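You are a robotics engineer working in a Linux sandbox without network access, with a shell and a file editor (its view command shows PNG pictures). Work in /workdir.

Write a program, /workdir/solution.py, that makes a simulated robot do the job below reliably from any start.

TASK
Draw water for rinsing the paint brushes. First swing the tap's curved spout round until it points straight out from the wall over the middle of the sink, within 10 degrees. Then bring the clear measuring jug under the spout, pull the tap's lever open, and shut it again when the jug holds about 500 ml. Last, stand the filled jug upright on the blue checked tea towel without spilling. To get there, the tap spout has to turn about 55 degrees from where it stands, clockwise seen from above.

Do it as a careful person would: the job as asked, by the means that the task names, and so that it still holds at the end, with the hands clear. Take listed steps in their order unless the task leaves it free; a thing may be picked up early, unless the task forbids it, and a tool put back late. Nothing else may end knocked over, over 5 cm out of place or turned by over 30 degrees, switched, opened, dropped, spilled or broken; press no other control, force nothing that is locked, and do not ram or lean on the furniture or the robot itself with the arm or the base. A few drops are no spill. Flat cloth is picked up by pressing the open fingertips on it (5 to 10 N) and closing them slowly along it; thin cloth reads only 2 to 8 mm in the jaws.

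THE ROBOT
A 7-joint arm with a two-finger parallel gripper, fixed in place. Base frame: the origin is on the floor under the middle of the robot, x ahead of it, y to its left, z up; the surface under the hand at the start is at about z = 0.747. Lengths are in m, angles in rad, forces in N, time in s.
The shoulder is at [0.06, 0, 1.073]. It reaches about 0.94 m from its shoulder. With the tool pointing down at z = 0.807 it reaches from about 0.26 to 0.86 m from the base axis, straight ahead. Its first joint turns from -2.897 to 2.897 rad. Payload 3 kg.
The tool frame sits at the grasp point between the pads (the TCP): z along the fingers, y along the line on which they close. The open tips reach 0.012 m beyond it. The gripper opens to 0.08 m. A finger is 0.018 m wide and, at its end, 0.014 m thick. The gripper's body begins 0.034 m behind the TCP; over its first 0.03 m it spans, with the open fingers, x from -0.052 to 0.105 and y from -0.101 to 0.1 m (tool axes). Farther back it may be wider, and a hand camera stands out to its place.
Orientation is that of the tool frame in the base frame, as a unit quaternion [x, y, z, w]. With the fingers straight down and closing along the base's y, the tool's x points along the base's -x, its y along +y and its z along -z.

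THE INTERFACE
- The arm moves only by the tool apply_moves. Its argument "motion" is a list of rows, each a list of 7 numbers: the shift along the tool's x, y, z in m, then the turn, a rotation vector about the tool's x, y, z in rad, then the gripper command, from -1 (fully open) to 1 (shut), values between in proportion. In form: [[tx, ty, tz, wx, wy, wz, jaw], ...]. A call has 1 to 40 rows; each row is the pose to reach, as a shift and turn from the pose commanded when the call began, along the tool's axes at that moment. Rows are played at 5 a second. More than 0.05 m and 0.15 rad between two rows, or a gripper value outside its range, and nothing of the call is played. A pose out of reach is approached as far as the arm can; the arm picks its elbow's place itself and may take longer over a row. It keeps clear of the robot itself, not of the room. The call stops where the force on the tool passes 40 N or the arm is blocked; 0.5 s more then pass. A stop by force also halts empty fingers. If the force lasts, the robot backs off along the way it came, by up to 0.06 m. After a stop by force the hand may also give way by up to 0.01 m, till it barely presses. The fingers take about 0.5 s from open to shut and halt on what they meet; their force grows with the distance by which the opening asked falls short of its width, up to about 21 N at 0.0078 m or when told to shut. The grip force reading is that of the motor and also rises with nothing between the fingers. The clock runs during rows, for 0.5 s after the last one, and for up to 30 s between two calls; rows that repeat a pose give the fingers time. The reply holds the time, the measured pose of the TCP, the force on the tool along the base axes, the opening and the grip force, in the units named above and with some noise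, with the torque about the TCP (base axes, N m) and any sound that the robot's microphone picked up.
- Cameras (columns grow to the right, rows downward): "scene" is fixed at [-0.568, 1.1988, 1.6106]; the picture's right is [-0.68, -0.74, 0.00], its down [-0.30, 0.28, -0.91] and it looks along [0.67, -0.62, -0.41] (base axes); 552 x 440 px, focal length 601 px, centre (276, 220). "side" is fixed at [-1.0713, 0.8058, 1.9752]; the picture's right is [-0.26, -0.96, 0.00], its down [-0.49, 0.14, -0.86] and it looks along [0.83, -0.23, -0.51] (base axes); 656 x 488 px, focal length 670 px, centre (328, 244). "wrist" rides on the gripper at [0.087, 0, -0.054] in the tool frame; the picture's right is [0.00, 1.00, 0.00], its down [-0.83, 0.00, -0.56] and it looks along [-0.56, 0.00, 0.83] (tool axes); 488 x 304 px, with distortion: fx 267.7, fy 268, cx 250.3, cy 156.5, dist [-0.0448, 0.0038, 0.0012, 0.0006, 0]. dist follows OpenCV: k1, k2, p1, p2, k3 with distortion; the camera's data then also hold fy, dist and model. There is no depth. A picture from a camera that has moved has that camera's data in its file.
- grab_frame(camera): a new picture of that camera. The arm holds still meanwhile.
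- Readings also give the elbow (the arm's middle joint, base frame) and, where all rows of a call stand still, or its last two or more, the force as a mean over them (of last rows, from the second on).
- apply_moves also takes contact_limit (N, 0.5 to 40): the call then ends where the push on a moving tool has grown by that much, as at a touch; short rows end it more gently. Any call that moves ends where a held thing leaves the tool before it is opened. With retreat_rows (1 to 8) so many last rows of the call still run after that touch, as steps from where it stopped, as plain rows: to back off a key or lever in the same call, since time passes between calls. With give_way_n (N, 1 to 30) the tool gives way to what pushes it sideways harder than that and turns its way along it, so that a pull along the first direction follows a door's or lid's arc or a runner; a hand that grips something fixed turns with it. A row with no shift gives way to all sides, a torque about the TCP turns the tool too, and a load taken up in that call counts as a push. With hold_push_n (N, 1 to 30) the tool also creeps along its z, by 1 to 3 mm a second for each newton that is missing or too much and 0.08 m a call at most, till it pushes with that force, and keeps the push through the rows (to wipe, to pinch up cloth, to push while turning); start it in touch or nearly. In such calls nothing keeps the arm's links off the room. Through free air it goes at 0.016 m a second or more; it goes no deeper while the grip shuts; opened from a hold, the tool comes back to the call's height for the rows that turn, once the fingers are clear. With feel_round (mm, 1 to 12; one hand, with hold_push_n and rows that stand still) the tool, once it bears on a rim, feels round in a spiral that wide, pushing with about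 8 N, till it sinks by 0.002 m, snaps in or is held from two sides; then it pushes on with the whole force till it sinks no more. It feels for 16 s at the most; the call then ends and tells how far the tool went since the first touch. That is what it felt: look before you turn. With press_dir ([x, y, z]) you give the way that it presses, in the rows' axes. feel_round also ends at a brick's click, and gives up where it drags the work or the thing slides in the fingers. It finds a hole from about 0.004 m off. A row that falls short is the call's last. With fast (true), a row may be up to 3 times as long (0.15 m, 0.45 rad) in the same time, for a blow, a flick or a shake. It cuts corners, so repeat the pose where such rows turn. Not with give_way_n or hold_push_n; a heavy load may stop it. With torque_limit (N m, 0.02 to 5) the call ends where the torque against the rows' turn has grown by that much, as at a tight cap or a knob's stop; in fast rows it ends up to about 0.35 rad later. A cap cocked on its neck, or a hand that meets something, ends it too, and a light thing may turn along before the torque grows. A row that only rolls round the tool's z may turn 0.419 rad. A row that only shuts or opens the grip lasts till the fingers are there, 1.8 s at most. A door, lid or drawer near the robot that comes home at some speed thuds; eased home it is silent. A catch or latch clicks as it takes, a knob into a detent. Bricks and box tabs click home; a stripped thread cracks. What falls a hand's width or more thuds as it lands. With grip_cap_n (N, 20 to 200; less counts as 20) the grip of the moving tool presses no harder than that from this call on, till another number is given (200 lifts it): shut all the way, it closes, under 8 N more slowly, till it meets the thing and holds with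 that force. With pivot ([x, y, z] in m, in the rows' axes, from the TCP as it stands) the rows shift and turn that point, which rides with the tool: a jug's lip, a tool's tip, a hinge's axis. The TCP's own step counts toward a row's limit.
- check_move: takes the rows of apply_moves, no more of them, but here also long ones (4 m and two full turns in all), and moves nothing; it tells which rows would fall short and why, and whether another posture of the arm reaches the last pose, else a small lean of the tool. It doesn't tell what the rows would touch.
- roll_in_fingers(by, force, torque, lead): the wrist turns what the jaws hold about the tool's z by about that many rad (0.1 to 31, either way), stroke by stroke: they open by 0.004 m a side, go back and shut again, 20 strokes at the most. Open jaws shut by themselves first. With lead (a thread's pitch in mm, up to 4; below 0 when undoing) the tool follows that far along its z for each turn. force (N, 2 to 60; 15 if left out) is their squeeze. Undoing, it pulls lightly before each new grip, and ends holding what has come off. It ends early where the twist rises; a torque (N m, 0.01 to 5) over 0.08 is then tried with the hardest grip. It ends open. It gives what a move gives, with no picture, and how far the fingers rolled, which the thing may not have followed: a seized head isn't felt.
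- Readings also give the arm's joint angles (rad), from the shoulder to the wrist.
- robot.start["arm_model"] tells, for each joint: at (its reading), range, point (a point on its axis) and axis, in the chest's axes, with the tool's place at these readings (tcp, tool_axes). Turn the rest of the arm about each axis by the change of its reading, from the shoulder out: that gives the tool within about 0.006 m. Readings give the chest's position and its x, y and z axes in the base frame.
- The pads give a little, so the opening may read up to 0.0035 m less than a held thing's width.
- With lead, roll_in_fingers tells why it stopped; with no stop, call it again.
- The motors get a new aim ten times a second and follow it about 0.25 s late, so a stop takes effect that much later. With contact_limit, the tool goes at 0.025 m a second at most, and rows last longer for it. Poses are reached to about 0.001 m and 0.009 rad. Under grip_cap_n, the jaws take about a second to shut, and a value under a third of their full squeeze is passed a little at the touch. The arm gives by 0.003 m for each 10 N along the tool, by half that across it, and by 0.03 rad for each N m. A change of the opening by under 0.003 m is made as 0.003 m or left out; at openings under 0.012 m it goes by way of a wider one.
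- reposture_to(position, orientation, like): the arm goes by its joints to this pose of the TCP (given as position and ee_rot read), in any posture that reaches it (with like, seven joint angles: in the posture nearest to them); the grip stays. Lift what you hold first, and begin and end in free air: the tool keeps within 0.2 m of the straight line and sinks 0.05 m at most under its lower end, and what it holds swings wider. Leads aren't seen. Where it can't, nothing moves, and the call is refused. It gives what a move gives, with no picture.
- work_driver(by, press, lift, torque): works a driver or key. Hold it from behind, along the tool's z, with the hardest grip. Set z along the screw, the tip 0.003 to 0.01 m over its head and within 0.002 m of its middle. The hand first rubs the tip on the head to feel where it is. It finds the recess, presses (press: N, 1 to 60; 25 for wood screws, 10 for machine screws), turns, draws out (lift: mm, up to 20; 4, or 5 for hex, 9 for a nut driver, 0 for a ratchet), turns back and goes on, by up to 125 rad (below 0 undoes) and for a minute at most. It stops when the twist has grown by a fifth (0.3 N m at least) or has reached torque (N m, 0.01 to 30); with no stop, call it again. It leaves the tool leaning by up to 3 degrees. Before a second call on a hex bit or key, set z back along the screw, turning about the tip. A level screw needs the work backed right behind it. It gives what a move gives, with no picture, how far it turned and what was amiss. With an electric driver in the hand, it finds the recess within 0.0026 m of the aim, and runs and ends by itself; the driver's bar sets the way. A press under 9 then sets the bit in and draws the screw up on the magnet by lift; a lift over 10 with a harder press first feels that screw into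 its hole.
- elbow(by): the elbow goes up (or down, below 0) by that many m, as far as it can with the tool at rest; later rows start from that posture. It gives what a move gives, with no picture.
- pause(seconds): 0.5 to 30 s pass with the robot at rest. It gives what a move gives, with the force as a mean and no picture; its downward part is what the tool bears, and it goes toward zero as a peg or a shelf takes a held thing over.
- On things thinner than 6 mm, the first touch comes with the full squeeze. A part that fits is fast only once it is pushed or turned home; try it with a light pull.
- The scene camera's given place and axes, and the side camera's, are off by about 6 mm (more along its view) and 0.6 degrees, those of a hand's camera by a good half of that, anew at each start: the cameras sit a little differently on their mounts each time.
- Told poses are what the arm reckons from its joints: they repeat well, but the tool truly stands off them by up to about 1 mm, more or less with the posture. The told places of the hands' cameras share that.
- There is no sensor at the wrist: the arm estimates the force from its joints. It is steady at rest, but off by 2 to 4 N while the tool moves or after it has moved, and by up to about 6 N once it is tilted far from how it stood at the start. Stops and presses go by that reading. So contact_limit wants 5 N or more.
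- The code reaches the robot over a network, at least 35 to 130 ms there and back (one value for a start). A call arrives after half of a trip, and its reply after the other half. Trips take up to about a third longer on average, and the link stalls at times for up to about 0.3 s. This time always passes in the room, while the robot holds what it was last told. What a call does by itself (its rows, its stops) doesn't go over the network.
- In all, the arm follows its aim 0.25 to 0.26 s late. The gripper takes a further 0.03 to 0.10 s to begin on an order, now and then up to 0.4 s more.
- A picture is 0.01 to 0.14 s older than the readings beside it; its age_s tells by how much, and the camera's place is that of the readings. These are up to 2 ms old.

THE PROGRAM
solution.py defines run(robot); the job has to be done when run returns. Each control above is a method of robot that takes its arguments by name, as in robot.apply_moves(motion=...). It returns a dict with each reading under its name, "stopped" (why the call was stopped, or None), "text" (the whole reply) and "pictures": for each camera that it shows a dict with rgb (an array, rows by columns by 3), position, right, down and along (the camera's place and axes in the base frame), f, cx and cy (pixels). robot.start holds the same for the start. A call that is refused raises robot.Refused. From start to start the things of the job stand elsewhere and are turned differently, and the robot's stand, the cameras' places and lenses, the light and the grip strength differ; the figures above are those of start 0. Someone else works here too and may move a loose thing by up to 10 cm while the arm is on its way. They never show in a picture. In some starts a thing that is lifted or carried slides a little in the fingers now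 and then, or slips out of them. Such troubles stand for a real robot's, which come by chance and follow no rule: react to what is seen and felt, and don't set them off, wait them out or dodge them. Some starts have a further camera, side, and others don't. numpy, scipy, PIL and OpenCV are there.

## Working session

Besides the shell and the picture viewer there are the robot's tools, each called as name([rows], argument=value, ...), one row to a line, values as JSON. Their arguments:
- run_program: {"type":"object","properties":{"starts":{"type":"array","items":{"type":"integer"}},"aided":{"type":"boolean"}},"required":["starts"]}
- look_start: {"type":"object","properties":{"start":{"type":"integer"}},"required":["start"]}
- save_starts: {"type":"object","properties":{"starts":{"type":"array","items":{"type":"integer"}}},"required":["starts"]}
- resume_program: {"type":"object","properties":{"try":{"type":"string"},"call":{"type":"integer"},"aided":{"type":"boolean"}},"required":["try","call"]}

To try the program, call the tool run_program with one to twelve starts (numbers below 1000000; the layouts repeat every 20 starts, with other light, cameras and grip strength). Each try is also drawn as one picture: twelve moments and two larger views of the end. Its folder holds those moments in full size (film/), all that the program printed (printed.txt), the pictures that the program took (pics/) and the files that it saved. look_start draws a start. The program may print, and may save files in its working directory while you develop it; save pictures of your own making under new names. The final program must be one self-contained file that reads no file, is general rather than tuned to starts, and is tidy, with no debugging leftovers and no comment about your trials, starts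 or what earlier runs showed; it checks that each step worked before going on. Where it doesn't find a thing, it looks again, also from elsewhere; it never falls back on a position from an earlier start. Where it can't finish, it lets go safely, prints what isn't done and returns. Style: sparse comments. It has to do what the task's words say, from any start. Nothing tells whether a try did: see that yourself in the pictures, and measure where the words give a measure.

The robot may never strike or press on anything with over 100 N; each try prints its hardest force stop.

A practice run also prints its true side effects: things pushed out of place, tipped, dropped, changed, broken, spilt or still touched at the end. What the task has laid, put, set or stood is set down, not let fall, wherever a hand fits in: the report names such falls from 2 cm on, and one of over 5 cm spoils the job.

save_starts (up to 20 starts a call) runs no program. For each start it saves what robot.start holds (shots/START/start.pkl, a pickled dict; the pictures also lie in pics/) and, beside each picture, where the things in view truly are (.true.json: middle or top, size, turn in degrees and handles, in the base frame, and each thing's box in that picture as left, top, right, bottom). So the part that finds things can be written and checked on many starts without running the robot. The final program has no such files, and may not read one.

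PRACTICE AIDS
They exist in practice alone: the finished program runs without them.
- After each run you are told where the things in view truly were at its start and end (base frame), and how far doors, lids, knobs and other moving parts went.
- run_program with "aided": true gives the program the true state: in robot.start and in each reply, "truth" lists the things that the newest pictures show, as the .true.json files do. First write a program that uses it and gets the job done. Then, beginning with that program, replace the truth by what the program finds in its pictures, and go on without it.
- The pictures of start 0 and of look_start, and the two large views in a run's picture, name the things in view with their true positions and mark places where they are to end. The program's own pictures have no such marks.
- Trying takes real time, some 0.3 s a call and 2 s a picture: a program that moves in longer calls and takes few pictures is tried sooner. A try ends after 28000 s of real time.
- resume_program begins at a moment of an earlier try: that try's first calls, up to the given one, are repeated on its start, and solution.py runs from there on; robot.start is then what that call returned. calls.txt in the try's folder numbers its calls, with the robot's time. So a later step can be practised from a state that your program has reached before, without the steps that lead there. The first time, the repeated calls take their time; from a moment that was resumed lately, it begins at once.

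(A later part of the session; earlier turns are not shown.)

View /workdir/dev/t.png

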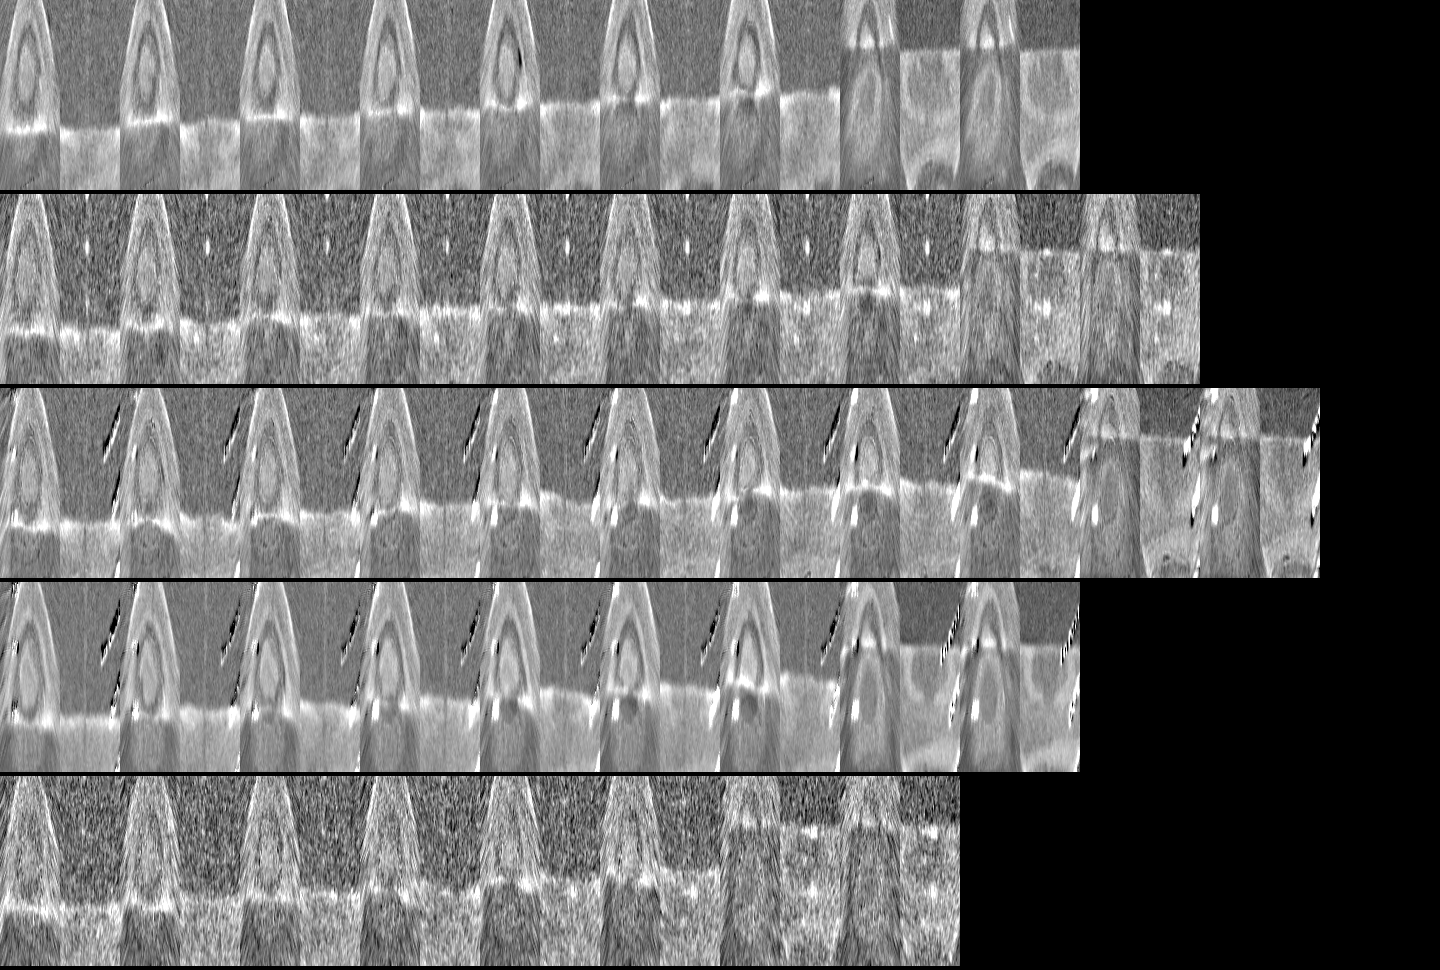

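```bash
cd /workdir/dev; ls; cat mk.sh; wc -l p*.py rec.py; cat p1.py p1b.py
```

```text
a.py
b.py
c.py
clr.py
common.py
dv.py
e1.py
e2.py
e3.py
e4.py
e5.py
kin.py
lib0.py
lib1.py
mk.sh
p1.py
p1b.py
p2.py
p3.py
p4.py
p5.py
pr.sh
rec.py
sc.png
sd.png
sh.py
t.png
t1.py
t10.py
t11.py
t12.py
t13.py
t14.py
t15.py
t16.py
t17.py
t2.png
t2.py
t3.py
t4.py
t5.py
t6.py
t7.py
t8.py
t9.py
wr.png
cd /workdir/dev; cat p1.py p1b.py p2.py p3.py p4.py p5.py $1 > ../solution.py; python3 -c "import ast;ast.parse(open('../solution.py').read())"
  174 p1.py
   62 p1b.py
   67 p2.py
  182 p3.py
  268 p4.py
  352 p5.py
   66 rec.py
 1171 total
"""Draw about 500 ml of water into the measuring jug and stand the jug on the tea towel.

Planning is done in the bench frame: origin on the worktop under the tap's axis,
x toward the wall, y to the left, z up. A pose is a pair (position, rotation matrix).
"""
import cv2
import numpy as np
from numpy import cos, pi, radians, sin
from numpy.linalg import norm
from scipy.optimize import least_squares
from scipy.spatial.transform import Rotation
from scipy.stats import theilslopes

X, Y, Z = np.eye(3)

# Shapes of the fittings, the jug and the hand, in metres.
WORKTOP_HEIGHT = 0.91
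WALL_X, FRONT_X = 0.07, -0.555
SINK_EDGE = (-0.462, 0.047, 0.268, 0.015)  # near x, far x, half width, corner radius
BASIN_EDGE = (-0.422, -0.055, 0.230, 0.045)
DRAIN, DRAIN_RADIUS = np.array([-0.2, 0.0, -0.17]), 0.030
SPOUT_BEND, SPOUT_RISE, OUTLET_Z, SPOUT_RADIUS = 0.095, 0.257, 0.21, 0.011
LEVER_HUB, LEVER_GRIP, LEVER_RADIUS = np.array([0.0, -0.058, 0.052]), np.array([0.0, -0.065, 0.138]), 0.005
JUG_HEIGHT, JUG_FOOT, JUG_RIM, JUG_WALL, JUG_FLOOR = 0.145, 0.05, 0.06, 0.002, 0.003
PAD_SIDE, PAD_THICK, PAD_TIP, PAD_ROOT = 0.009, 0.009, 0.0088, -0.009
CAMERA_AT, CAMERA_DIP = np.array([0.087, 0.0, -0.054]), radians(55.8)
PADS_IN_CAMERA = np.array([0.0, 0.03, 0.096])
HANDLE = ((0.062, 0.131), (0.08, 0.131), (0.093, 0.125), (0.0995, 0.11), (0.0995, 0.085), (0.0985, 0.06), (0.0965, 0.035))


def level_dir(angle):
    return np.stack([cos(angle), sin(angle), np.zeros_like(angle)], -1)


def turn(vector):
    return Rotation.from_rotvec(vector).as_matrix()


def wrap(angle):
    return (angle + pi) % (2 * pi) - pi


def unit(v):
    return v / (norm(v, axis=-1, keepdims=True) + 1e-12)


# ---------------------------------------------------------------- pictures

def sample(image, pixels):
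    """Bilinear values of an image at pixel positions of any shape."""
    flat = np.clip(pixels.reshape(-1, 2) - 0.5, -9, 9999).astype(np.float32)
    grid = np.pad(flat, ((0, -len(flat) % 512), (0, 0))).reshape(-1, 512, 2)
    values = cv2.remap(image, grid, None, cv2.INTER_LINEAR)
    return values.reshape(grid.size // 2, -1)[:len(flat)].reshape(pixels.shape[:-1] + image.shape[2:])


class Picture:
    """A picture with its camera model and its brightness slopes."""

    def __init__(self, raw):
        self.rgb = np.asarray(raw["rgb"], np.float32)
        self.eye = np.array(raw["position"], float)
        self.axes = Rotation.from_matrix(np.array([raw["right"], raw["down"], raw["along"]]).T).as_matrix()
        self.focal = np.array([raw["f"], raw.get("fy", raw["f"])])
        self.centre = np.array([raw["cx"], raw["cy"]])
        self.lens = raw.get("dist", np.zeros(5))
        self.free = np.zeros(self.rgb.shape[:2], np.float32)
        self.free[3:-3, 3:-3] = 1
        self.grey = self.rgb.mean(2)
        self._slopes = {}

    def move(self, shift, rotation):
        self.eye, self.axes = shift + rotation @ self.eye, rotation @ self.axes
        return self

    def pixel(self, points):
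        return self.pixel_of_ray((points - self.eye) @ self.axes)

    def pixel_of_ray(self, ray):
        depth = np.maximum(ray[..., 2], 1e-3)
        x, y = np.clip(ray[..., 0] / depth, -2, 2), np.clip(ray[..., 1] / depth, -2, 2)
        k1, k2, p1, p2, k3 = self.lens
        r2 = x * x + y * y
        gain = 1 + r2 * (k1 + r2 * (k2 + r2 * k3)) + 1e3 * (ray[..., 2] < 1e-3)
        flat = np.stack([x * gain + 2 * p1 * x * y + p2 * (r2 + 2 * x * x),
                         y * gain + 2 * p2 * x * y + p1 * (r2 + 2 * y * y)], -1)
        return self.centre + self.focal * flat

    def slopes(self, blur):
        """The brightness gradient in units of the picture's own grain."""
        if blur not in self._slopes:
            smooth = cv2.GaussianBlur(self.grey, (0, 0), blur)
            slope = np.dstack(np.gradient(smooth)[::-1])
            grain = 2.5 * np.percentile(norm(slope, axis=2), 30) + 0.15
            self._slopes[blur] = (slope / grain * self.free[..., None]).astype(np.float32)
        return self._slopes[blur]

    def trace(self, outline):
        """Pixels and unit normals of an outline, given as points and tangents."""
        points, tangents = outline
        pixels = self.pixel(points)
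        along = unit(self.pixel(points + 1e-3 * tangents) - pixels)
        return pixels, along[..., ::-1] * [1, -1]

    def agreement(self, outline, blur=1.0):
        """For each point, 1 where an edge runs along the outline, about 0 on blank or cluttered ground."""
        pixels, normals = self.trace(outline)
        slope = sample(self.slopes(blur), pixels)
        power = (slope ** 2).sum(-1)
        return (2 * (slope * normals).sum(-1) ** 2 - power) / (power + 1)

    def snap(self, outline, reach):
        """The nearest clear edge across each outline point: pixels, normals and weights."""
        pixels, normals = self.trace(outline)
        steps = np.arange(-reach, reach + 0.01, 0.25)
        slope = sample(self.slopes(0.8), pixels[:, None] + steps[:, None] * normals[:, None])
        across = np.abs((slope * normals[:, None]).sum(-1))
        clean = np.maximum(0, 2 * across ** 2 - (slope ** 2).sum(-1))
        best = np.argmax(clean ** 0.25 * np.exp(-0.5 * (steps / reach) ** 2), 1)
        rows = np.arange(len(best))
        weight = clean[rows, best] / ((slope[rows, best] ** 2).sum(-1) + 1) * (np.abs(steps[best]) < reach)
        return pixels + steps[best, None] * normals, normals, weight


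def fit(pictures, outline_of, guess, spread, reaches):
    """Parameters near the guess for which outline_of(parameters, picture) lies on the pictures' edges."""
    guess = params = np.array(guess, float)
    for reach in reaches:
        edges = [picture.snap(outline_of(params, picture), reach) for picture in pictures]

        def misfit(p):
            gaps = [((picture.pixel(outline_of(p, picture)[0]) - pixels) * normals).sum(1) * weight
                    for picture, (pixels, normals, weight) in zip(pictures, edges)]
            return np.concatenate(gaps + [(p - guess) / spread])

        params = least_squares(misfit, params, x_scale=spread, loss="cauchy", f_scale=reach / 3, max_nfev=12).x
    return params


# ---------------------------------------------------------------- outlines

def join(*outlines):
    return tuple(np.concatenate(part, -2) for part in zip(*outlines))


def placed(outline, shift, yaw=0.0):
    rotation = turn(yaw * Z)
    return outline[0] @ rotation.T + shift, outline[1] @ rotation.T


def segment(start, end, count):
    start, end = np.array(start, float), np.array(end, float)
    share = (np.arange(count)[:, None] + 0.5) / count
    return start + share * (end - start), np.tile(unit(end - start), (count, 1))


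def ring(radius, z, angles):
    return radius * level_dir(angles) + z * Z, level_dir(angles + pi / 2)


def rounded_box(near, far, half, corner, z, gap):
    corners = [(far, half), (near, half), (near, -half), (far, -half)]
    parts = []
    for k, (a, b) in enumerate(zip(corners, corners[1:] + corners[:1])):
        a, b = np.array([*a, z]), np.array([*b, z])
        along = unit(b - a)
        parts.append(segment(a + corner * along, b - corner * along, int(norm(b - a) / gap)))
        middle = a + corner * (along + np.cross(Z, along))
        parts.append(placed(ring(corner, 0, pi / 2 * (k + np.array([0.25, 0.75]))), middle))
    return join(*parts)


def sink_outline(gap):
    return join(rounded_box(*SINK_EDGE, 0.001, gap), rounded_box(*BASIN_EDGE, 0.001, gap))


def tube(line, eye, radius, radius_y=None):
    """Both silhouettes of a tube along a polyline; with radius_y it is oval and lies in the x-z plane."""
    points, tangents = (line[1:] + line[:-1]) / 2, unit(np.diff(line, axis=0))
    out = unit(np.cross(tangents, points - eye))
    half = np.array([radius, radius_y or radius, radius])
    out = half * unit(half * out)
    return join((points + out, tangents), (points - out, tangents))


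def spout_point(swing, bend):
    """A point on the spout's middle line; bend runs from 0 above the outlet to pi at the riser."""
    return (SPOUT_BEND * (1 + cos(bend)))[..., None] * level_dir(pi + swing) \
        + (SPOUT_RISE + SPOUT_BEND * sin(bend))[..., None] * Z


def spout_line(swing):
    arc = spout_point(swing, np.linspace(0, pi, 26))
    return np.vstack([np.linspace(arc[0] + (OUTLET_Z - SPOUT_RISE) * Z, arc[0], 5)[:-1], arc,
                      np.linspace(arc[-1], 0.1 * Z, 14)[1:]])


def lever_line(tilt):
    rod = np.linspace(0.25, 1.25, 12)[:, None] * (LEVER_GRIP - LEVER_HUB)
    return LEVER_HUB + rod @ turn(-tilt * Y).T


def jug_radius(z):
    return JUG_FOOT + (JUG_RIM - JUG_FOOT) * z / JUG_HEIGHT


def jug_sides(feet, eye, count):
    offset = eye - feet
    bearing = np.arctan2(offset[..., 1:2], offset[..., :1])
    spread = np.arccos(np.minimum(1, jug_radius(offset[..., 2:]) / (norm(offset[..., :2], axis=-1, keepdims=True) + 1e-9)))
    z = np.tile(np.linspace(0.015, JUG_HEIGHT - 0.01, count), 2)
    out = level_dir(bearing + spread * np.repeat([1, -1], count))
    return (feet[..., None, :] + jug_radius(z)[:, None] * out + z[:, None] * Z,
            Z + (JUG_RIM - JUG_FOOT) / JUG_HEIGHT * out)


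def jug_rim(count, lip=1.0):
    angles = np.linspace(0, 2 * pi, count + 1) + [[0], [0.01]]
    points = (JUG_RIM - 0.0005 + lip * 0.0095 * np.exp(-((angles - pi) / 0.37) ** 2))[..., None] * level_dir(angles)
    return points[0, 1:] + JUG_HEIGHT * Z, unit(points[1, 1:] - points[0, 1:])


def jug_body(feet, eye, yaw=None, count=36):
    """Rim, foot and sides of upright jugs standing at feet; the lip only if yaw is known."""
    rim = jug_rim(count, 0.0) if yaw is None else placed(jug_rim(count), 0, yaw)
    points, tangents = join(rim, ring(JUG_FOOT - 0.001, 0.002, np.linspace(0, 2 * pi, count * 2 // 3, False)))
    points = points + feet[..., None, :]
    return join((points, np.broadcast_to(tangents, points.shape)), jug_sides(feet, eye, count // 3))


def jug_handle(foot, yaw, eye):
    knots = np.array(HANDLE)
    share = np.linspace(0, len(knots) - 1, 22)
    line = np.stack([np.interp(share, range(len(knots)), knots[:, 0]), 0 * share,
                     np.interp(share, range(len(knots)), knots[:, 1])], -1)
    return placed(tube(line, (eye - foot) @ turn(yaw * Z), 0.0048, 0.01), foot, yaw)
```

```bash
cd /workdir/dev; cat p2.py p3.py
```

```text
def grid(*ranges):
    return np.stack(np.meshgrid(*ranges, indexing="ij"), -1).reshape(-1, len(ranges))


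def mask_fingers(picture, pose, opening):
    for side in (-1, 1):
        for (y0, y1), (z0, z1) in (((-0.002, 0.016), (-0.011, 0.0105)), ((0.002, 0.029), (-0.04, -0.009))):
            box = grid([-0.012, 0.012], side * (opening / 2 + np.array([y0, y1])), [z0, z1])
            hull = cv2.convexHull(np.int32(picture.pixel(pose[0] + box @ pose[1].T)))
            cv2.fillConvexPoly(picture.free, hull, 0)


# ---------------------------------------------------------------- finding things

def find_mount_error(raw, pose, opening):
    """How the hand camera truly sits, as a shift and turn in its own axes, from where it sees the finger pads."""
    picture = Picture(raw)
    back = opening / 2 + PAD_THICK
    edges, inward = [], []
    for side in (-1, 1):
        edges += [segment([PAD_SIDE, side * (back - 0.0015), PAD_TIP], [PAD_SIDE, side * (back - 0.007), PAD_TIP], 8),
                  segment([PAD_SIDE, side * back, PAD_TIP - 0.002], [PAD_SIDE, side * back, PAD_ROOT + 0.002], 12)]
        inward += [-Z] * 8 + [-side * Y] * 12
    points, tangents = join(*edges)
    to_camera = pose[1].T @ picture.axes
    points = points @ to_camera + (pose[0] - picture.eye) @ picture.axes
    tangents, inward = tangents @ to_camera, 0.0007 * np.array(inward) @ to_camera
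    picture.eye, picture.axes = np.zeros(3), np.eye(3)

    across = np.arange(-0.0098, 0.01, 0.0007)
    shifts = grid(across, across, across[::2])
    light = np.log(picture.grey + 8)
    inside, outside = (sample(light, picture.pixel(points + shifts[:, None] + k * inward)) for k in (1, -1))
    contrast = np.minimum(outside - inside, 1.0).mean(1)
    if contrast.max() < 0.4:
        return None
    found = fit([picture], lambda p, _: (points @ turn(p[3:]).T + p[:3], tangents),
                [*shifts[contrast.argmax()], 0, 0, 0], np.array([0.003] * 3 + [0.002] * 3), (3, 2))
    return found[:3], turn(found[3:])


def search_sink(pictures):
    """The sink's place and heading in the base frame, roughly, with a score."""
    cell, span = 0.006, 1.5
    axis = np.arange(-span, span, cell)
    ground = grid(axis, axis, [WORKTOP_HEIGHT]).reshape(len(axis), len(axis), 3)
    field = 0
    for picture in pictures:
        pixels = picture.pixel(ground)
        flat = cv2.GaussianBlur(sample(np.log(cv2.GaussianBlur(picture.grey, (0, 0), 1) + 10), pixels), (0, 0), 0.8)
        dx, dy = np.gradient(flat)
        seen = cv2.erode(sample(picture.free, pixels), np.ones((5, 5))) / (dx * dx + dy * dy + 0.02 ** 2)
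        field = field + np.dstack([(dx * dx - dy * dy) * seen, 2 * dx * dy * seen])
    field = np.fft.rfft2(cv2.GaussianBlur(field, (0, 0), 1.2), axes=(0, 1))
    outline, best = sink_outline(0.006), (-1, None, None)
    for yaw in radians(np.arange(-180, 180, 2.0)):
        points, tangents = placed(outline, 0, yaw)
        stamp = np.zeros((len(axis), len(axis), 2), np.float32)
        tx, ty = tangents[:, 0], tangents[:, 1]
        stamp[tuple(np.round(-points[:, :2] / cell).astype(int).T)] = np.stack([ty * ty - tx * tx, -2 * tx * ty], -1)
        score = np.fft.irfft2((field * np.fft.rfft2(stamp, axes=(0, 1))).sum(2)) / len(points)
        score[ground @ level_dir(yaw) < -FRONT_X] = 0  # the robot stands in front of the worktop
        peak = np.unravel_index(score.argmax(), score.shape)
        best = max(best, (score[peak], ground[peak], yaw), key=lambda item: item[0])
    return best


def spout_match(pictures, swing, blur=0.8):
    """How well the free part of the spout shows at this swing: edges on both flanks, none just outside."""
    line = spout_line(swing)[:22]
    return np.mean([picture.agreement(tube(line, picture.eye, SPOUT_RADIUS - 0.001), blur).mean()
                    - 0.5 * picture.agreement(tube(line, picture.eye, SPOUT_RADIUS + 0.006), blur).mean()
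                    for picture in pictures])


def find_swing(pictures):
    """The spout's angle from straight out, counter-clockwise, or None."""
    swings = radians(np.arange(-100, 100, 0.5))
    scores = [spout_match(pictures, swing) for swing in swings]
    return swings[np.argmax(scores)] if max(scores) > 0.15 else None


def tipped_about_pads(outline, picture, tip):
    """The outline as a camera would see it that is tipped by a little, yet sees the pads where it did."""
    pads = picture.eye + picture.axes @ PADS_IN_CAMERA
    rotation = turn(picture.axes @ [*tip, 0])
    return (outline[0] - pads) @ rotation.T + pads, outline[1] @ rotation.T


def fit_bench(pictures, swing=None):
    """Corrections to the bench frame (shift, yaw) and the camera (tip), and how well the sink then matches."""
    sink = sink_outline(0.015)
    drain = placed(ring(DRAIN_RADIUS, 0, np.linspace(0, 2 * pi, 24, False)), DRAIN)

    def outline_of(p, picture):
        parts = [sink, drain]
        if swing is not None:
            parts.append(tube(spout_line(p[6]), picture.eye, SPOUT_RADIUS - 0.001))
        return tipped_about_pads(placed(join(*parts), p[:3], p[3]), picture, p[4:6])

    start = np.r_[np.zeros(6), swing or 0.0]
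    if swing is None:
        steps = np.arange(-0.045, 0.046, 0.005)
        shifts, best = grid(steps, steps, [0]), -9
        for yaw in radians(np.arange(-4, 4.1, 1)):
            points, tangents = placed(sink, 0, yaw)
            scores = sum(picture.agreement((points + shifts[:, None], tangents), 1.5).mean(1) for picture in pictures)
            if scores.max() > best:
                best, start[:3], start[3] = scores.max(), shifts[scores.argmax()], yaw
    spread = np.array([0.01, 0.01, 0.003, 0.02, 0.001, 0.001, 0.05])
    found = fit(pictures, outline_of, start, spread, (5, 3, 2) if swing is None else (2.5, 2))
    match = np.mean([picture.agreement(outline_of(found, picture)).mean() for picture in pictures])
    return found[:3], found[3], turn([*found[4:6], 0]), match


def in_basin(points):
    near, far, half, _ = BASIN_EDGE
    return np.minimum(np.minimum(points[..., 0] - near, far - points[..., 0]), half - np.abs(points[..., 1]))


def standing_places(xs, ys):
    """Places in that range where the jug can stand, on the worktop or on the basin's floor."""
    feet = grid(xs, ys, [0.0])
    inside = in_basin(feet)
    feet[inside > 0, 2] = DRAIN[2]
    return feet[((inside > JUG_FOOT - 0.005) | (inside < 0)) & (feet[:, 0] < WALL_X - JUG_FOOT) & (feet[:, 0] > FRONT_X)]


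def find_jug(pictures, near=None, radius=0.13, z=None):
    """The jug's foot and how well it matches, round a place or anywhere on the bench."""
    if near is None:
        step, feet = 0.006, standing_places(np.arange(FRONT_X, WALL_X, 0.006), np.arange(-0.9, 0.9, 0.006))
    else:
        step = 0.003
        feet = standing_places(*(c + np.arange(-radius, radius + 1e-6, step) for c in near[:2]))
    if z is not None:
        feet[:, 2] = z
    if not len(feet):
        return None, 0.0
    rough = np.concatenate([sum(picture.agreement(jug_body(part, picture.eye, count=24), 1.4).mean(1) for picture in pictures)
                            for part in np.array_split(feet, len(feet) // 3000 + 1)])
    best = (None, -1.0)
    for _ in range(6):
        steps = np.linspace(-step, step, 7)
        close = feet[rough.argmax()] + grid(steps, steps, [-0.003, 0, 0.003, 0.006])
        scores = np.mean([picture.agreement(jug_body(close, picture.eye, count=48)).mean(1) for picture in pictures], 0)
        best = max(best, (close[scores.argmax()], scores.max()), key=lambda item: item[1])
        rough[norm(feet - feet[rough.argmax()], axis=1) < 0.015] = -9
    return best


def find_handle(pictures, foot):
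    """The direction of the jug's handle, from the handle itself, the lip and the red scale."""
    yaws = radians(np.arange(0, 360, 2.0))
    scores = np.zeros(len(yaws))
    marks = grid(radians(np.arange(-86, -70, 2.0)), [0.0355, 0.0665, 0.094, 0.12])
    marks = jug_radius(marks[:, 1:]) * level_dir(marks[:, 0]) + marks[:, 1:] * Z
    for picture in pictures:
        red = cv2.GaussianBlur((picture.rgb[..., 0] - picture.rgb[..., 1]) / (picture.grey + 20), (0, 0), 1)
        red = np.clip((red - cv2.blur(red, (15, 15))) / 0.06, 0, 1) * picture.free
        for k, yaw in enumerate(yaws):
            scores[k] += picture.agreement(jug_handle(foot, yaw, picture.eye)).mean()
            scores[k] += 2 * picture.agreement(placed(jug_rim(90), foot, yaw)).mean()
            scores[k] += 0.5 * sample(red, picture.pixel(foot + marks @ turn(yaw * Z).T)).mean()
    return yaws[scores.argmax()]


def fit_jug(pictures, foot, yaw):
    return fit(pictures, lambda p, picture: jug_body(p, picture.eye, yaw, 72), foot, np.full(3, 0.003), (3, 2))


def find_towel(picture):
    """The middle and the area of the towel, as far as it shows."""
    cell = 0.004
    xs, ys = np.arange(FRONT_X - 0.02, WALL_X, cell), np.arange(-1.1, 1.1, cell)
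    ground = grid(xs, ys, [0.004]).reshape(len(xs), len(ys), 3)
    pixels = picture.pixel(ground)
    rgb = sample(picture.rgb, pixels) / np.median(picture.rgb / (picture.grey[..., None] + 1), (0, 1))
    blue = np.uint8((rgb[..., 2] > 1.35 * rgb[..., 0] + 4) & (rgb[..., 2] > 1.12 * rgb[..., 1]) & (sample(picture.free, pixels) > 0.9))
    blue = cv2.morphologyEx(cv2.morphologyEx(blue, cv2.MORPH_OPEN, np.ones((2, 2))), cv2.MORPH_CLOSE, np.ones((7, 7)))
    patches = cv2.findContours(blue, cv2.RETR_EXTERNAL, cv2.CHAIN_APPROX_SIMPLE)[0]
    if not patches:
        return None, 0.0
    cloth = cv2.fillConvexPoly(np.zeros_like(blue), cv2.convexHull(max(patches, key=cv2.contourArea)), 1) > 0
    return ground[cloth].mean(0), cloth.sum() * cell ** 2


def find_bottle(pictures):
    """Where the spray bottle stands, from the space that shows orange in two pictures, or None."""
    space = grid(np.arange(FRONT_X, WALL_X, 0.008), np.arange(-1.0, 1.0, 0.008), np.arange(0.02, 0.27, 0.008))
    space = space[in_basin(space) < -0.03]
    votes = 0
    for picture in pictures:
        red, green, blue = np.moveaxis(picture.rgb, 2, 0)
        orange = cv2.dilate(np.float32((red > 1.55 * green) & (red > 2.3 * blue) & (red > 60)), np.ones((3, 3)))
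        votes = votes + (sample(orange * picture.free, picture.pixel(space)) > 0.5)
    hits = space[votes >= 2]
    return np.median(hits, 0) * [1, 1, 0] if len(hits) >= 5 else None


def volume_at(level):
    """Millilitres in the jug when the water stands this high above its foot."""
    low, high = jug_radius(JUG_FLOOR) - JUG_WALL, jug_radius(level) - JUG_WALL
    return 1e6 * pi / 3 * (level - JUG_FLOOR) * (low * low + low * high + high * high)


def find_level(empty, picture, foot):
    """How high the water stands above the jug's foot, from the tint that it adds; None if none shows."""
    heights = np.arange(0, JUG_HEIGHT, 0.0005)
    around = np.arctan2(*(picture.eye - foot)[1::-1]) + np.r_[np.linspace(-1.1, 1.1, 60), np.linspace(2, 2 * pi - 2, 60)]
    wall = foot + (jug_radius(heights) - JUG_WALL)[:, None, None] * level_dir(around) + heights[:, None, None] * Z
    now, before = (np.log(sample(p.rgb, p.pixel(wall)) + 5) @ [-1, 0.5, 0.5] for p in (picture, empty))
    tint = np.float32(np.clip(now - before - np.median(now - before), -0.15, 0.15))
    step = cv2.filter2D(tint, -1, np.r_[np.ones(8), 0, -np.ones(8)][:, None] / 8)
    near, far = -step[:, :60].mean(1), step[:, 60:].mean(1)
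    if far.max() < 0.016:
        return None
    far_edge = heights[far.argmax()]
    near_edge = heights[np.argmax(near - (np.abs(heights - far_edge + 0.003) > 0.007))]
    return (far_edge + near_edge) / 2


def find_held_jug(picture, pose, yaw, pinch):
    """The jug's true pose, near the expected one, as it may have slid and swung about the pinch; and its match."""
    skeleton = join(placed(jug_rim(48), 0, yaw), ring(JUG_FOOT - 0.001, 0.002, np.linspace(0, 2 * pi, 32, False)))
    pinch = (pinch - pose[0]) @ pose[1]

    def pose_of(p):
        rotation = turn(p[..., 3:])
        return pose[0] + (pinch - rotation @ pinch + p[..., :3]) @ pose[1].T, pose[1] @ rotation

    def outline_of(p, _):
        foot, rotation = pose_of(p)
        points, tangents = jug_body(np.zeros(3), (picture.eye - foot) @ rotation, yaw, 72)
        return foot + points @ rotation.T, tangents @ rotation.T

    options = grid([0], np.arange(-0.009, 0.01, 0.003), np.arange(-0.024, 0.009, 0.002),
                   radians(np.arange(-20, 21, 2.0)), radians(np.arange(-12, 13, 2.0)), [0])
    scores = []
    for part in np.array_split(options, 12):
        feet, rotations = pose_of(part)
        points, tangents = (np.einsum("kij,nj->kni", rotations, vectors) for vectors in skeleton)
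        scores.append(picture.agreement((points + feet[:, None], tangents), 1.6).mean(1))
    spread = np.array([0.002, 0.004, 0.004, 0.05, 0.05, 0.02])
    fits = [fit([picture], outline_of, guess, spread, (5, 3, 2)) for guess in (np.zeros(6), options[np.concatenate(scores).argmax()])]
    matches = [picture.agreement(outline_of(p, picture)).mean() for p in fits]
    return pose_of(fits[np.argmax(matches)]), max(matches)
```

```bash
cd /workdir/dev; cat p4.py
```

```text
# ---------------------------------------------------------------- the arm

# Hand, camera, sensor box, flange grip and wrist as boxes in the tool frame (low and high corner).
HAND_BOXES = np.array([[[-0.03, -0.102, -0.10], [0.03, 0.102, -0.034]], [[0.0, -0.02, -0.085], [0.106, 0.02, -0.036]],
                       [[-0.054, -0.022, -0.085], [0.0, 0.022, -0.036]], [[-0.09, -0.03, -0.16], [0.0, 0.03, -0.10]],
                       [[-0.047, -0.047, -0.30], [0.047, 0.047, -0.10]]])
FINGERS_DOWN = np.diag([-1.0, 1.0, -1.0])
WIDE = 0.08
LEVER_HEADING = radians(42)


class Unfinished(Exception):
    """The job cannot go on."""


def hand(heading, lean=0.0):
    """The tool's rotation with its camera looking toward heading and its fingers leaning that way."""
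    return turn(heading * Z) @ turn(-lean * Y) @ FINGERS_DOWN


def viewpoint(target, heading, dip, distance):
    """The pose from which the hand camera looks at target; heading and dip are in degrees."""
    heading, dip = radians(heading), radians(dip)
    rotation = hand(heading, CAMERA_DIP - dip)
    return target - distance * (cos(dip) * level_dir(heading) - sin(dip) * Z) - rotation @ CAMERA_AT, rotation


def shifted(pose, shift):
    return pose[0] + shift, pose[1]


def backed(pose, distance):
    return shifted(pose, -distance * pose[1][:, 2])


def compose(frame, pose):
    return frame[0] + frame[1] @ pose[0], frame[1] @ pose[1]


def inverse(pose):
    return -pose[0] @ pose[1], pose[1].T


def upright(foot, bearing):
    return np.array(foot, float), turn(bearing * Z)


def spout_grip(swing):
    return spout_point(swing, np.array(radians(50))), hand(0.6 * swing, radians(40))


def lever_grip(tilt):
    pulled = turn(-tilt * Y)
    return LEVER_HUB + pulled @ (LEVER_GRIP - LEVER_HUB), pulled @ hand(LEVER_HEADING, radians(68))


def lever_push(tilt):
    """The pose in which the shut fingertips touch the front of the lever."""
    rotation = lever_grip(0)[1]
    rod = lever_grip(tilt)[0] - LEVER_RADIUS * level_dir(LEVER_HEADING)
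    return rod - rotation @ [-PAD_SIDE, 0, PAD_TIP], rotation


def rim_grip(side, lean):
    """The pose that pinches the jug's wall, in a frame at its foot whose x points to the pinch."""
    z = JUG_HEIGHT - min(0.027, 0.034 * cos(lean) - 0.03 * sin(lean) - 0.003)
    taper = turn((JUG_RIM - JUG_FOOT) / JUG_HEIGHT * Y)
    return (jug_radius(z) - JUG_WALL / 2) * X + z * Z, taper @ hand(side * pi / 2, lean)


def between(start, end, step, sweep=0.12):
    """Poses from start to end that set off and arrive gently."""
    rotation = Rotation.from_matrix(end[1] @ start[1].T).as_rotvec()
    count = int(1.25 * max(norm(end[0] - start[0]) / step, norm(rotation) / sweep)) + 1
    speed = np.minimum(1, 5 / count * np.minimum(np.arange(count) + 0.5, count - 0.5 - np.arange(count)))
    return [(start[0] + share * (end[0] - start[0]), turn(share * rotation) @ start[1])
            for share in np.cumsum(speed) / speed.sum()]


def through(poses, step, sweep=0.12):
    return [pose for start, end in zip(poses, poses[1:]) for pose in between(start, end, step, sweep)]


class Room:
    """What the hand has to keep clear of: wall, worktop, basin, and named things made of balls."""

    def __init__(self):
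        self.things = {}
        self.put("basin", rounded_box(*BASIN_EDGE, 0, 0.015)[0], 0.002)

    def put(self, name, centres, radius):
        self.things[name] = np.column_stack([centres, np.full(len(centres), radius)])

    def put_spout(self, *swings):
        self.put("spout", np.vstack([spout_line(swing) for swing in swings] + [lever_line(0)]), SPOUT_RADIUS)

    def put_jug(self, foot, yaw):
        self.put("jug", foot + np.vstack([ring(jug_radius(z), z, np.linspace(0, 2 * pi, 30))[0] for z in (0.143, 0.1, 0.05)]), 0.002)
        self.put("handle", foot + np.array([r * level_dir(yaw) + (z - 0.005) * Z for r, z in HANDLE]), 0.01)

    def clearance(self, pose, opening=WIDE, ignore=()):
        half = opening / 2 + 0.022
        boxes = np.vstack([HAND_BOXES, [[[-0.01, -half, -0.034], [0.01, half, 0.01]]]])
        balls = np.vstack([balls for name, balls in self.things.items() if name not in ignore])
        local = ((balls[:, :3] - pose[0]) @ pose[1])[:, None]
        gaps = norm(np.maximum(0, np.maximum(boxes[:, 0] - local, local - boxes[:, 1])), axis=2) - balls[:, 3:]
        corners = pose[0] + (boxes[:, :1] + CORNERS * (boxes[:, 1:] - boxes[:, :1])).reshape(-1, 3) @ pose[1].T
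        ground = np.maximum(corners[:, 2], np.minimum(in_basin(corners), corners[:, 2] - DRAIN[2]))
        return min(gaps.min(), ground.min(), WALL_X - corners[:, 0].max())


CORNERS = grid([0, 1], [0, 1], [0, 1])


class Arm:
    """The robot, driven in a work frame: the base frame at first, later the bench frame."""

    def __init__(self, robot):
        self.robot, self.reading = robot, robot.start
        self.origin, self.basis = np.zeros(3), np.eye(3)
        self.mount = np.zeros(3), np.eye(3)
        self.jaw = WIDE
        self.aim = self.measured()
        model, chest = robot.start["arm_model"], np.array(robot.start["chest axes"]).T
        self.zero, (self.low, self.high) = np.array(model["at"]), np.array(model["range"]).T
        self.axes = unit(np.array(model["axis"]) @ chest.T)
        self.points = np.array(model["point"] + [model["tcp"]]) @ chest.T + robot.start["chest position"]
        self.tool = Rotation.from_matrix(chest @ np.array(model["tool_axes"]).T).as_matrix()

    def measured(self):
        return np.array(self.reading["position"], float), Rotation.from_quat(self.reading["ee_rot"]).as_matrix()

    def to_base(self, pose):
        return compose((self.origin, self.basis), pose)

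    def to_work(self, pose):
        return compose(inverse((self.origin, self.basis)), pose)

    @property
    def pose(self):
        return self.to_work(self.aim)

    @property
    def shoulder(self):
        return (self.points[1] - self.origin) @ self.basis

    @property
    def opening(self):
        return self.reading["opening"]

    @property
    def clock(self):
        return self.reading["clock"]

    def forward(self, joints):
        """The tool's pose and the Jacobian in the base frame."""
        rotation, shift, axes, points = np.eye(3), np.zeros(3), [], []
        for axis, point, joint in zip(self.axes, self.points, turn(self.axes * (joints - self.zero)[:, None])):
            axes.append(rotation @ axis)
            points.append(rotation @ point + shift)
            shift, rotation = shift + rotation @ (point - joint @ point), rotation @ joint
        position = rotation @ self.points[7] + shift
        return (position, rotation @ self.tool), np.hstack([np.cross(axes, position - points), 0.3 * np.array(axes)]).T

    def posture(self, pose):
        """Joint angles for a pose with the elbow up and room to spare in every joint, or None."""
        position, rotation = self.to_base(pose)
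        bearing = np.arctan2(*(position - self.points[1])[1::-1])
        roll = wrap(bearing - np.arctan2(-rotation[0, 1], rotation[1, 1]) + 0.8) - 0.8
        low, high = self.low + 0.08, self.high - 0.08
        low[3] = 0.62  # short of full stretch
        joints = np.clip([bearing, 0, 0, 1.8, 0, 1.3, roll], low, high)
        for _ in range(30):
            (now, facing), jacobian = self.forward(joints)
            miss = np.r_[position - now, 0.3 * Rotation.from_matrix(rotation @ facing.T).as_rotvec()]
            if norm(miss) < 5e-4:
                return joints
            jacobian[:, 2] = 0
            step = jacobian.T @ np.linalg.solve(jacobian @ jacobian.T + 1e-4 * np.eye(6), miss)
            joints = np.clip(joints + step * min(1, 0.4 / np.abs(step).max()), low, high)
        return None

    def shoot(self, camera="wrist"):
        raw = self.robot.grab_frame(camera=camera)["pictures"][camera]
        return raw, self.measured() if camera == "wrist" else None, self.opening

    def develop(self, shot):
        """A shot as a picture in the work frame, with what is known by now of the hand camera's mount."""
        raw, pose, opening = shot
        picture = Picture(raw)
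        if pose is not None:
            picture.axes = picture.axes @ self.mount[1].T
            picture.eye = picture.eye - picture.axes @ self.mount[0]
            mask_fingers(picture, pose, opening)
        return picture.move(-self.origin @ self.basis, self.basis.T)

    def look(self, camera="wrist"):
        return self.develop(self.shoot(camera))

    def correct(self, shift, yaw, tip=np.eye(3)):
        self.origin, self.basis = self.origin + self.basis @ shift, self.basis @ turn(yaw * Z)
        self.mount = tip @ (self.mount[0] - PADS_IN_CAMERA) + PADS_IN_CAMERA, tip @ self.mount[1]

    def arrived(self, goal):
        """Whether the last call ran to its goal; if not, the robot now aims where it stands."""
        position, rotation = self.measured()
        there = (not self.reading["stopped"] and "out of reach" not in self.reading["text"]
                 and norm(position - goal[0]) < 0.012 and norm(Rotation.from_matrix(rotation.T @ goal[1]).as_rotvec()) < 0.1)
        self.aim = goal if there else (position, rotation)
        return there

    def follow(self, poses, jaw=None, **options):
        self.jaw = self.jaw if jaw is None else jaw
        for first in range(0, len(poses), 40):
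            goals = [self.to_base(pose) for pose in poses[first:first + 40]]
            position, rotation = self.aim
            rows = [np.r_[(p - position) @ rotation, Rotation.from_matrix(rotation.T @ r).as_rotvec(),
                          1 - 2 * self.jaw / WIDE].tolist() for p, r in goals]
            self.reading = self.robot.apply_moves(motion=rows, **options)
            if not self.arrived(goals[-1]):
                return False
        return True

    def move(self, *poses, step=0.04, sweep=0.12, jaw=None, **options):
        return self.follow(through([self.pose, *poses], step, sweep), jaw, **options)

    def set_jaw(self, opening, rows=3):
        self.follow([self.pose] * rows, opening)

    def wait(self, seconds):
        self.reading = self.robot.pause(seconds=float(np.clip(seconds, 0.5, 30)))

    def swing_to(self, pose, joints):
        position, rotation = goal = self.to_base(pose)
        try:
            self.reading = self.robot.reposture_to(position=position.tolist(), like=joints.tolist(),
                                                   orientation=Rotation.from_matrix(rotation).as_quat().tolist())
        except self.robot.Refused:
            return self.move(pose)
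        return self.arrived(goal)

    def travel(self, pose, room, ignore=()):
        """Go to a pose by the joints, by way of a place in the open if the direct way is too tight."""
        goal = self.posture(pose)
        if goal is None:
            return False
        here, joints = self.pose, np.array(self.reading["joint angles"])

        def room_on(*postures):
            return min(room.clearance(self.to_work(self.forward(a + share * (b - a))[0]), self.jaw, ignore)
                       for a, b in zip(postures, postures[1:]) for share in np.linspace(0, 1, 16)[1:])

        need = min(0.03, 0.8 * room.clearance(here, self.jaw, ignore), 0.8 * room.clearance(pose, self.jaw, ignore))
        best = room_on(joints, goal), []
        for back, up, stops in DETOURS:
            if best[0] >= need:
                break
            vias = [shifted(stop, [-back, 0, up]) for stop in (here, pose)][stops]
            postures = [self.posture(via) for via in vias]
            if all(posture is not None for posture in postures):
                best = max(best, (room_on(joints, *postures, goal), list(zip(vias, postures))), key=lambda item: item[0])
        return best[0] > min(need, 0.004) and all(self.swing_to(*stop) for stop in best[1] + [(pose, goal)])


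DETOURS = [(back, up, stops) for stops in (slice(0, 1), slice(1, 2), slice(0, 2))
           for back, up in ((0.07, 0.05), (0.0, 0.1), (0.12, 0.0), (0.14, 0.12), (0.05, 0.2))]
```

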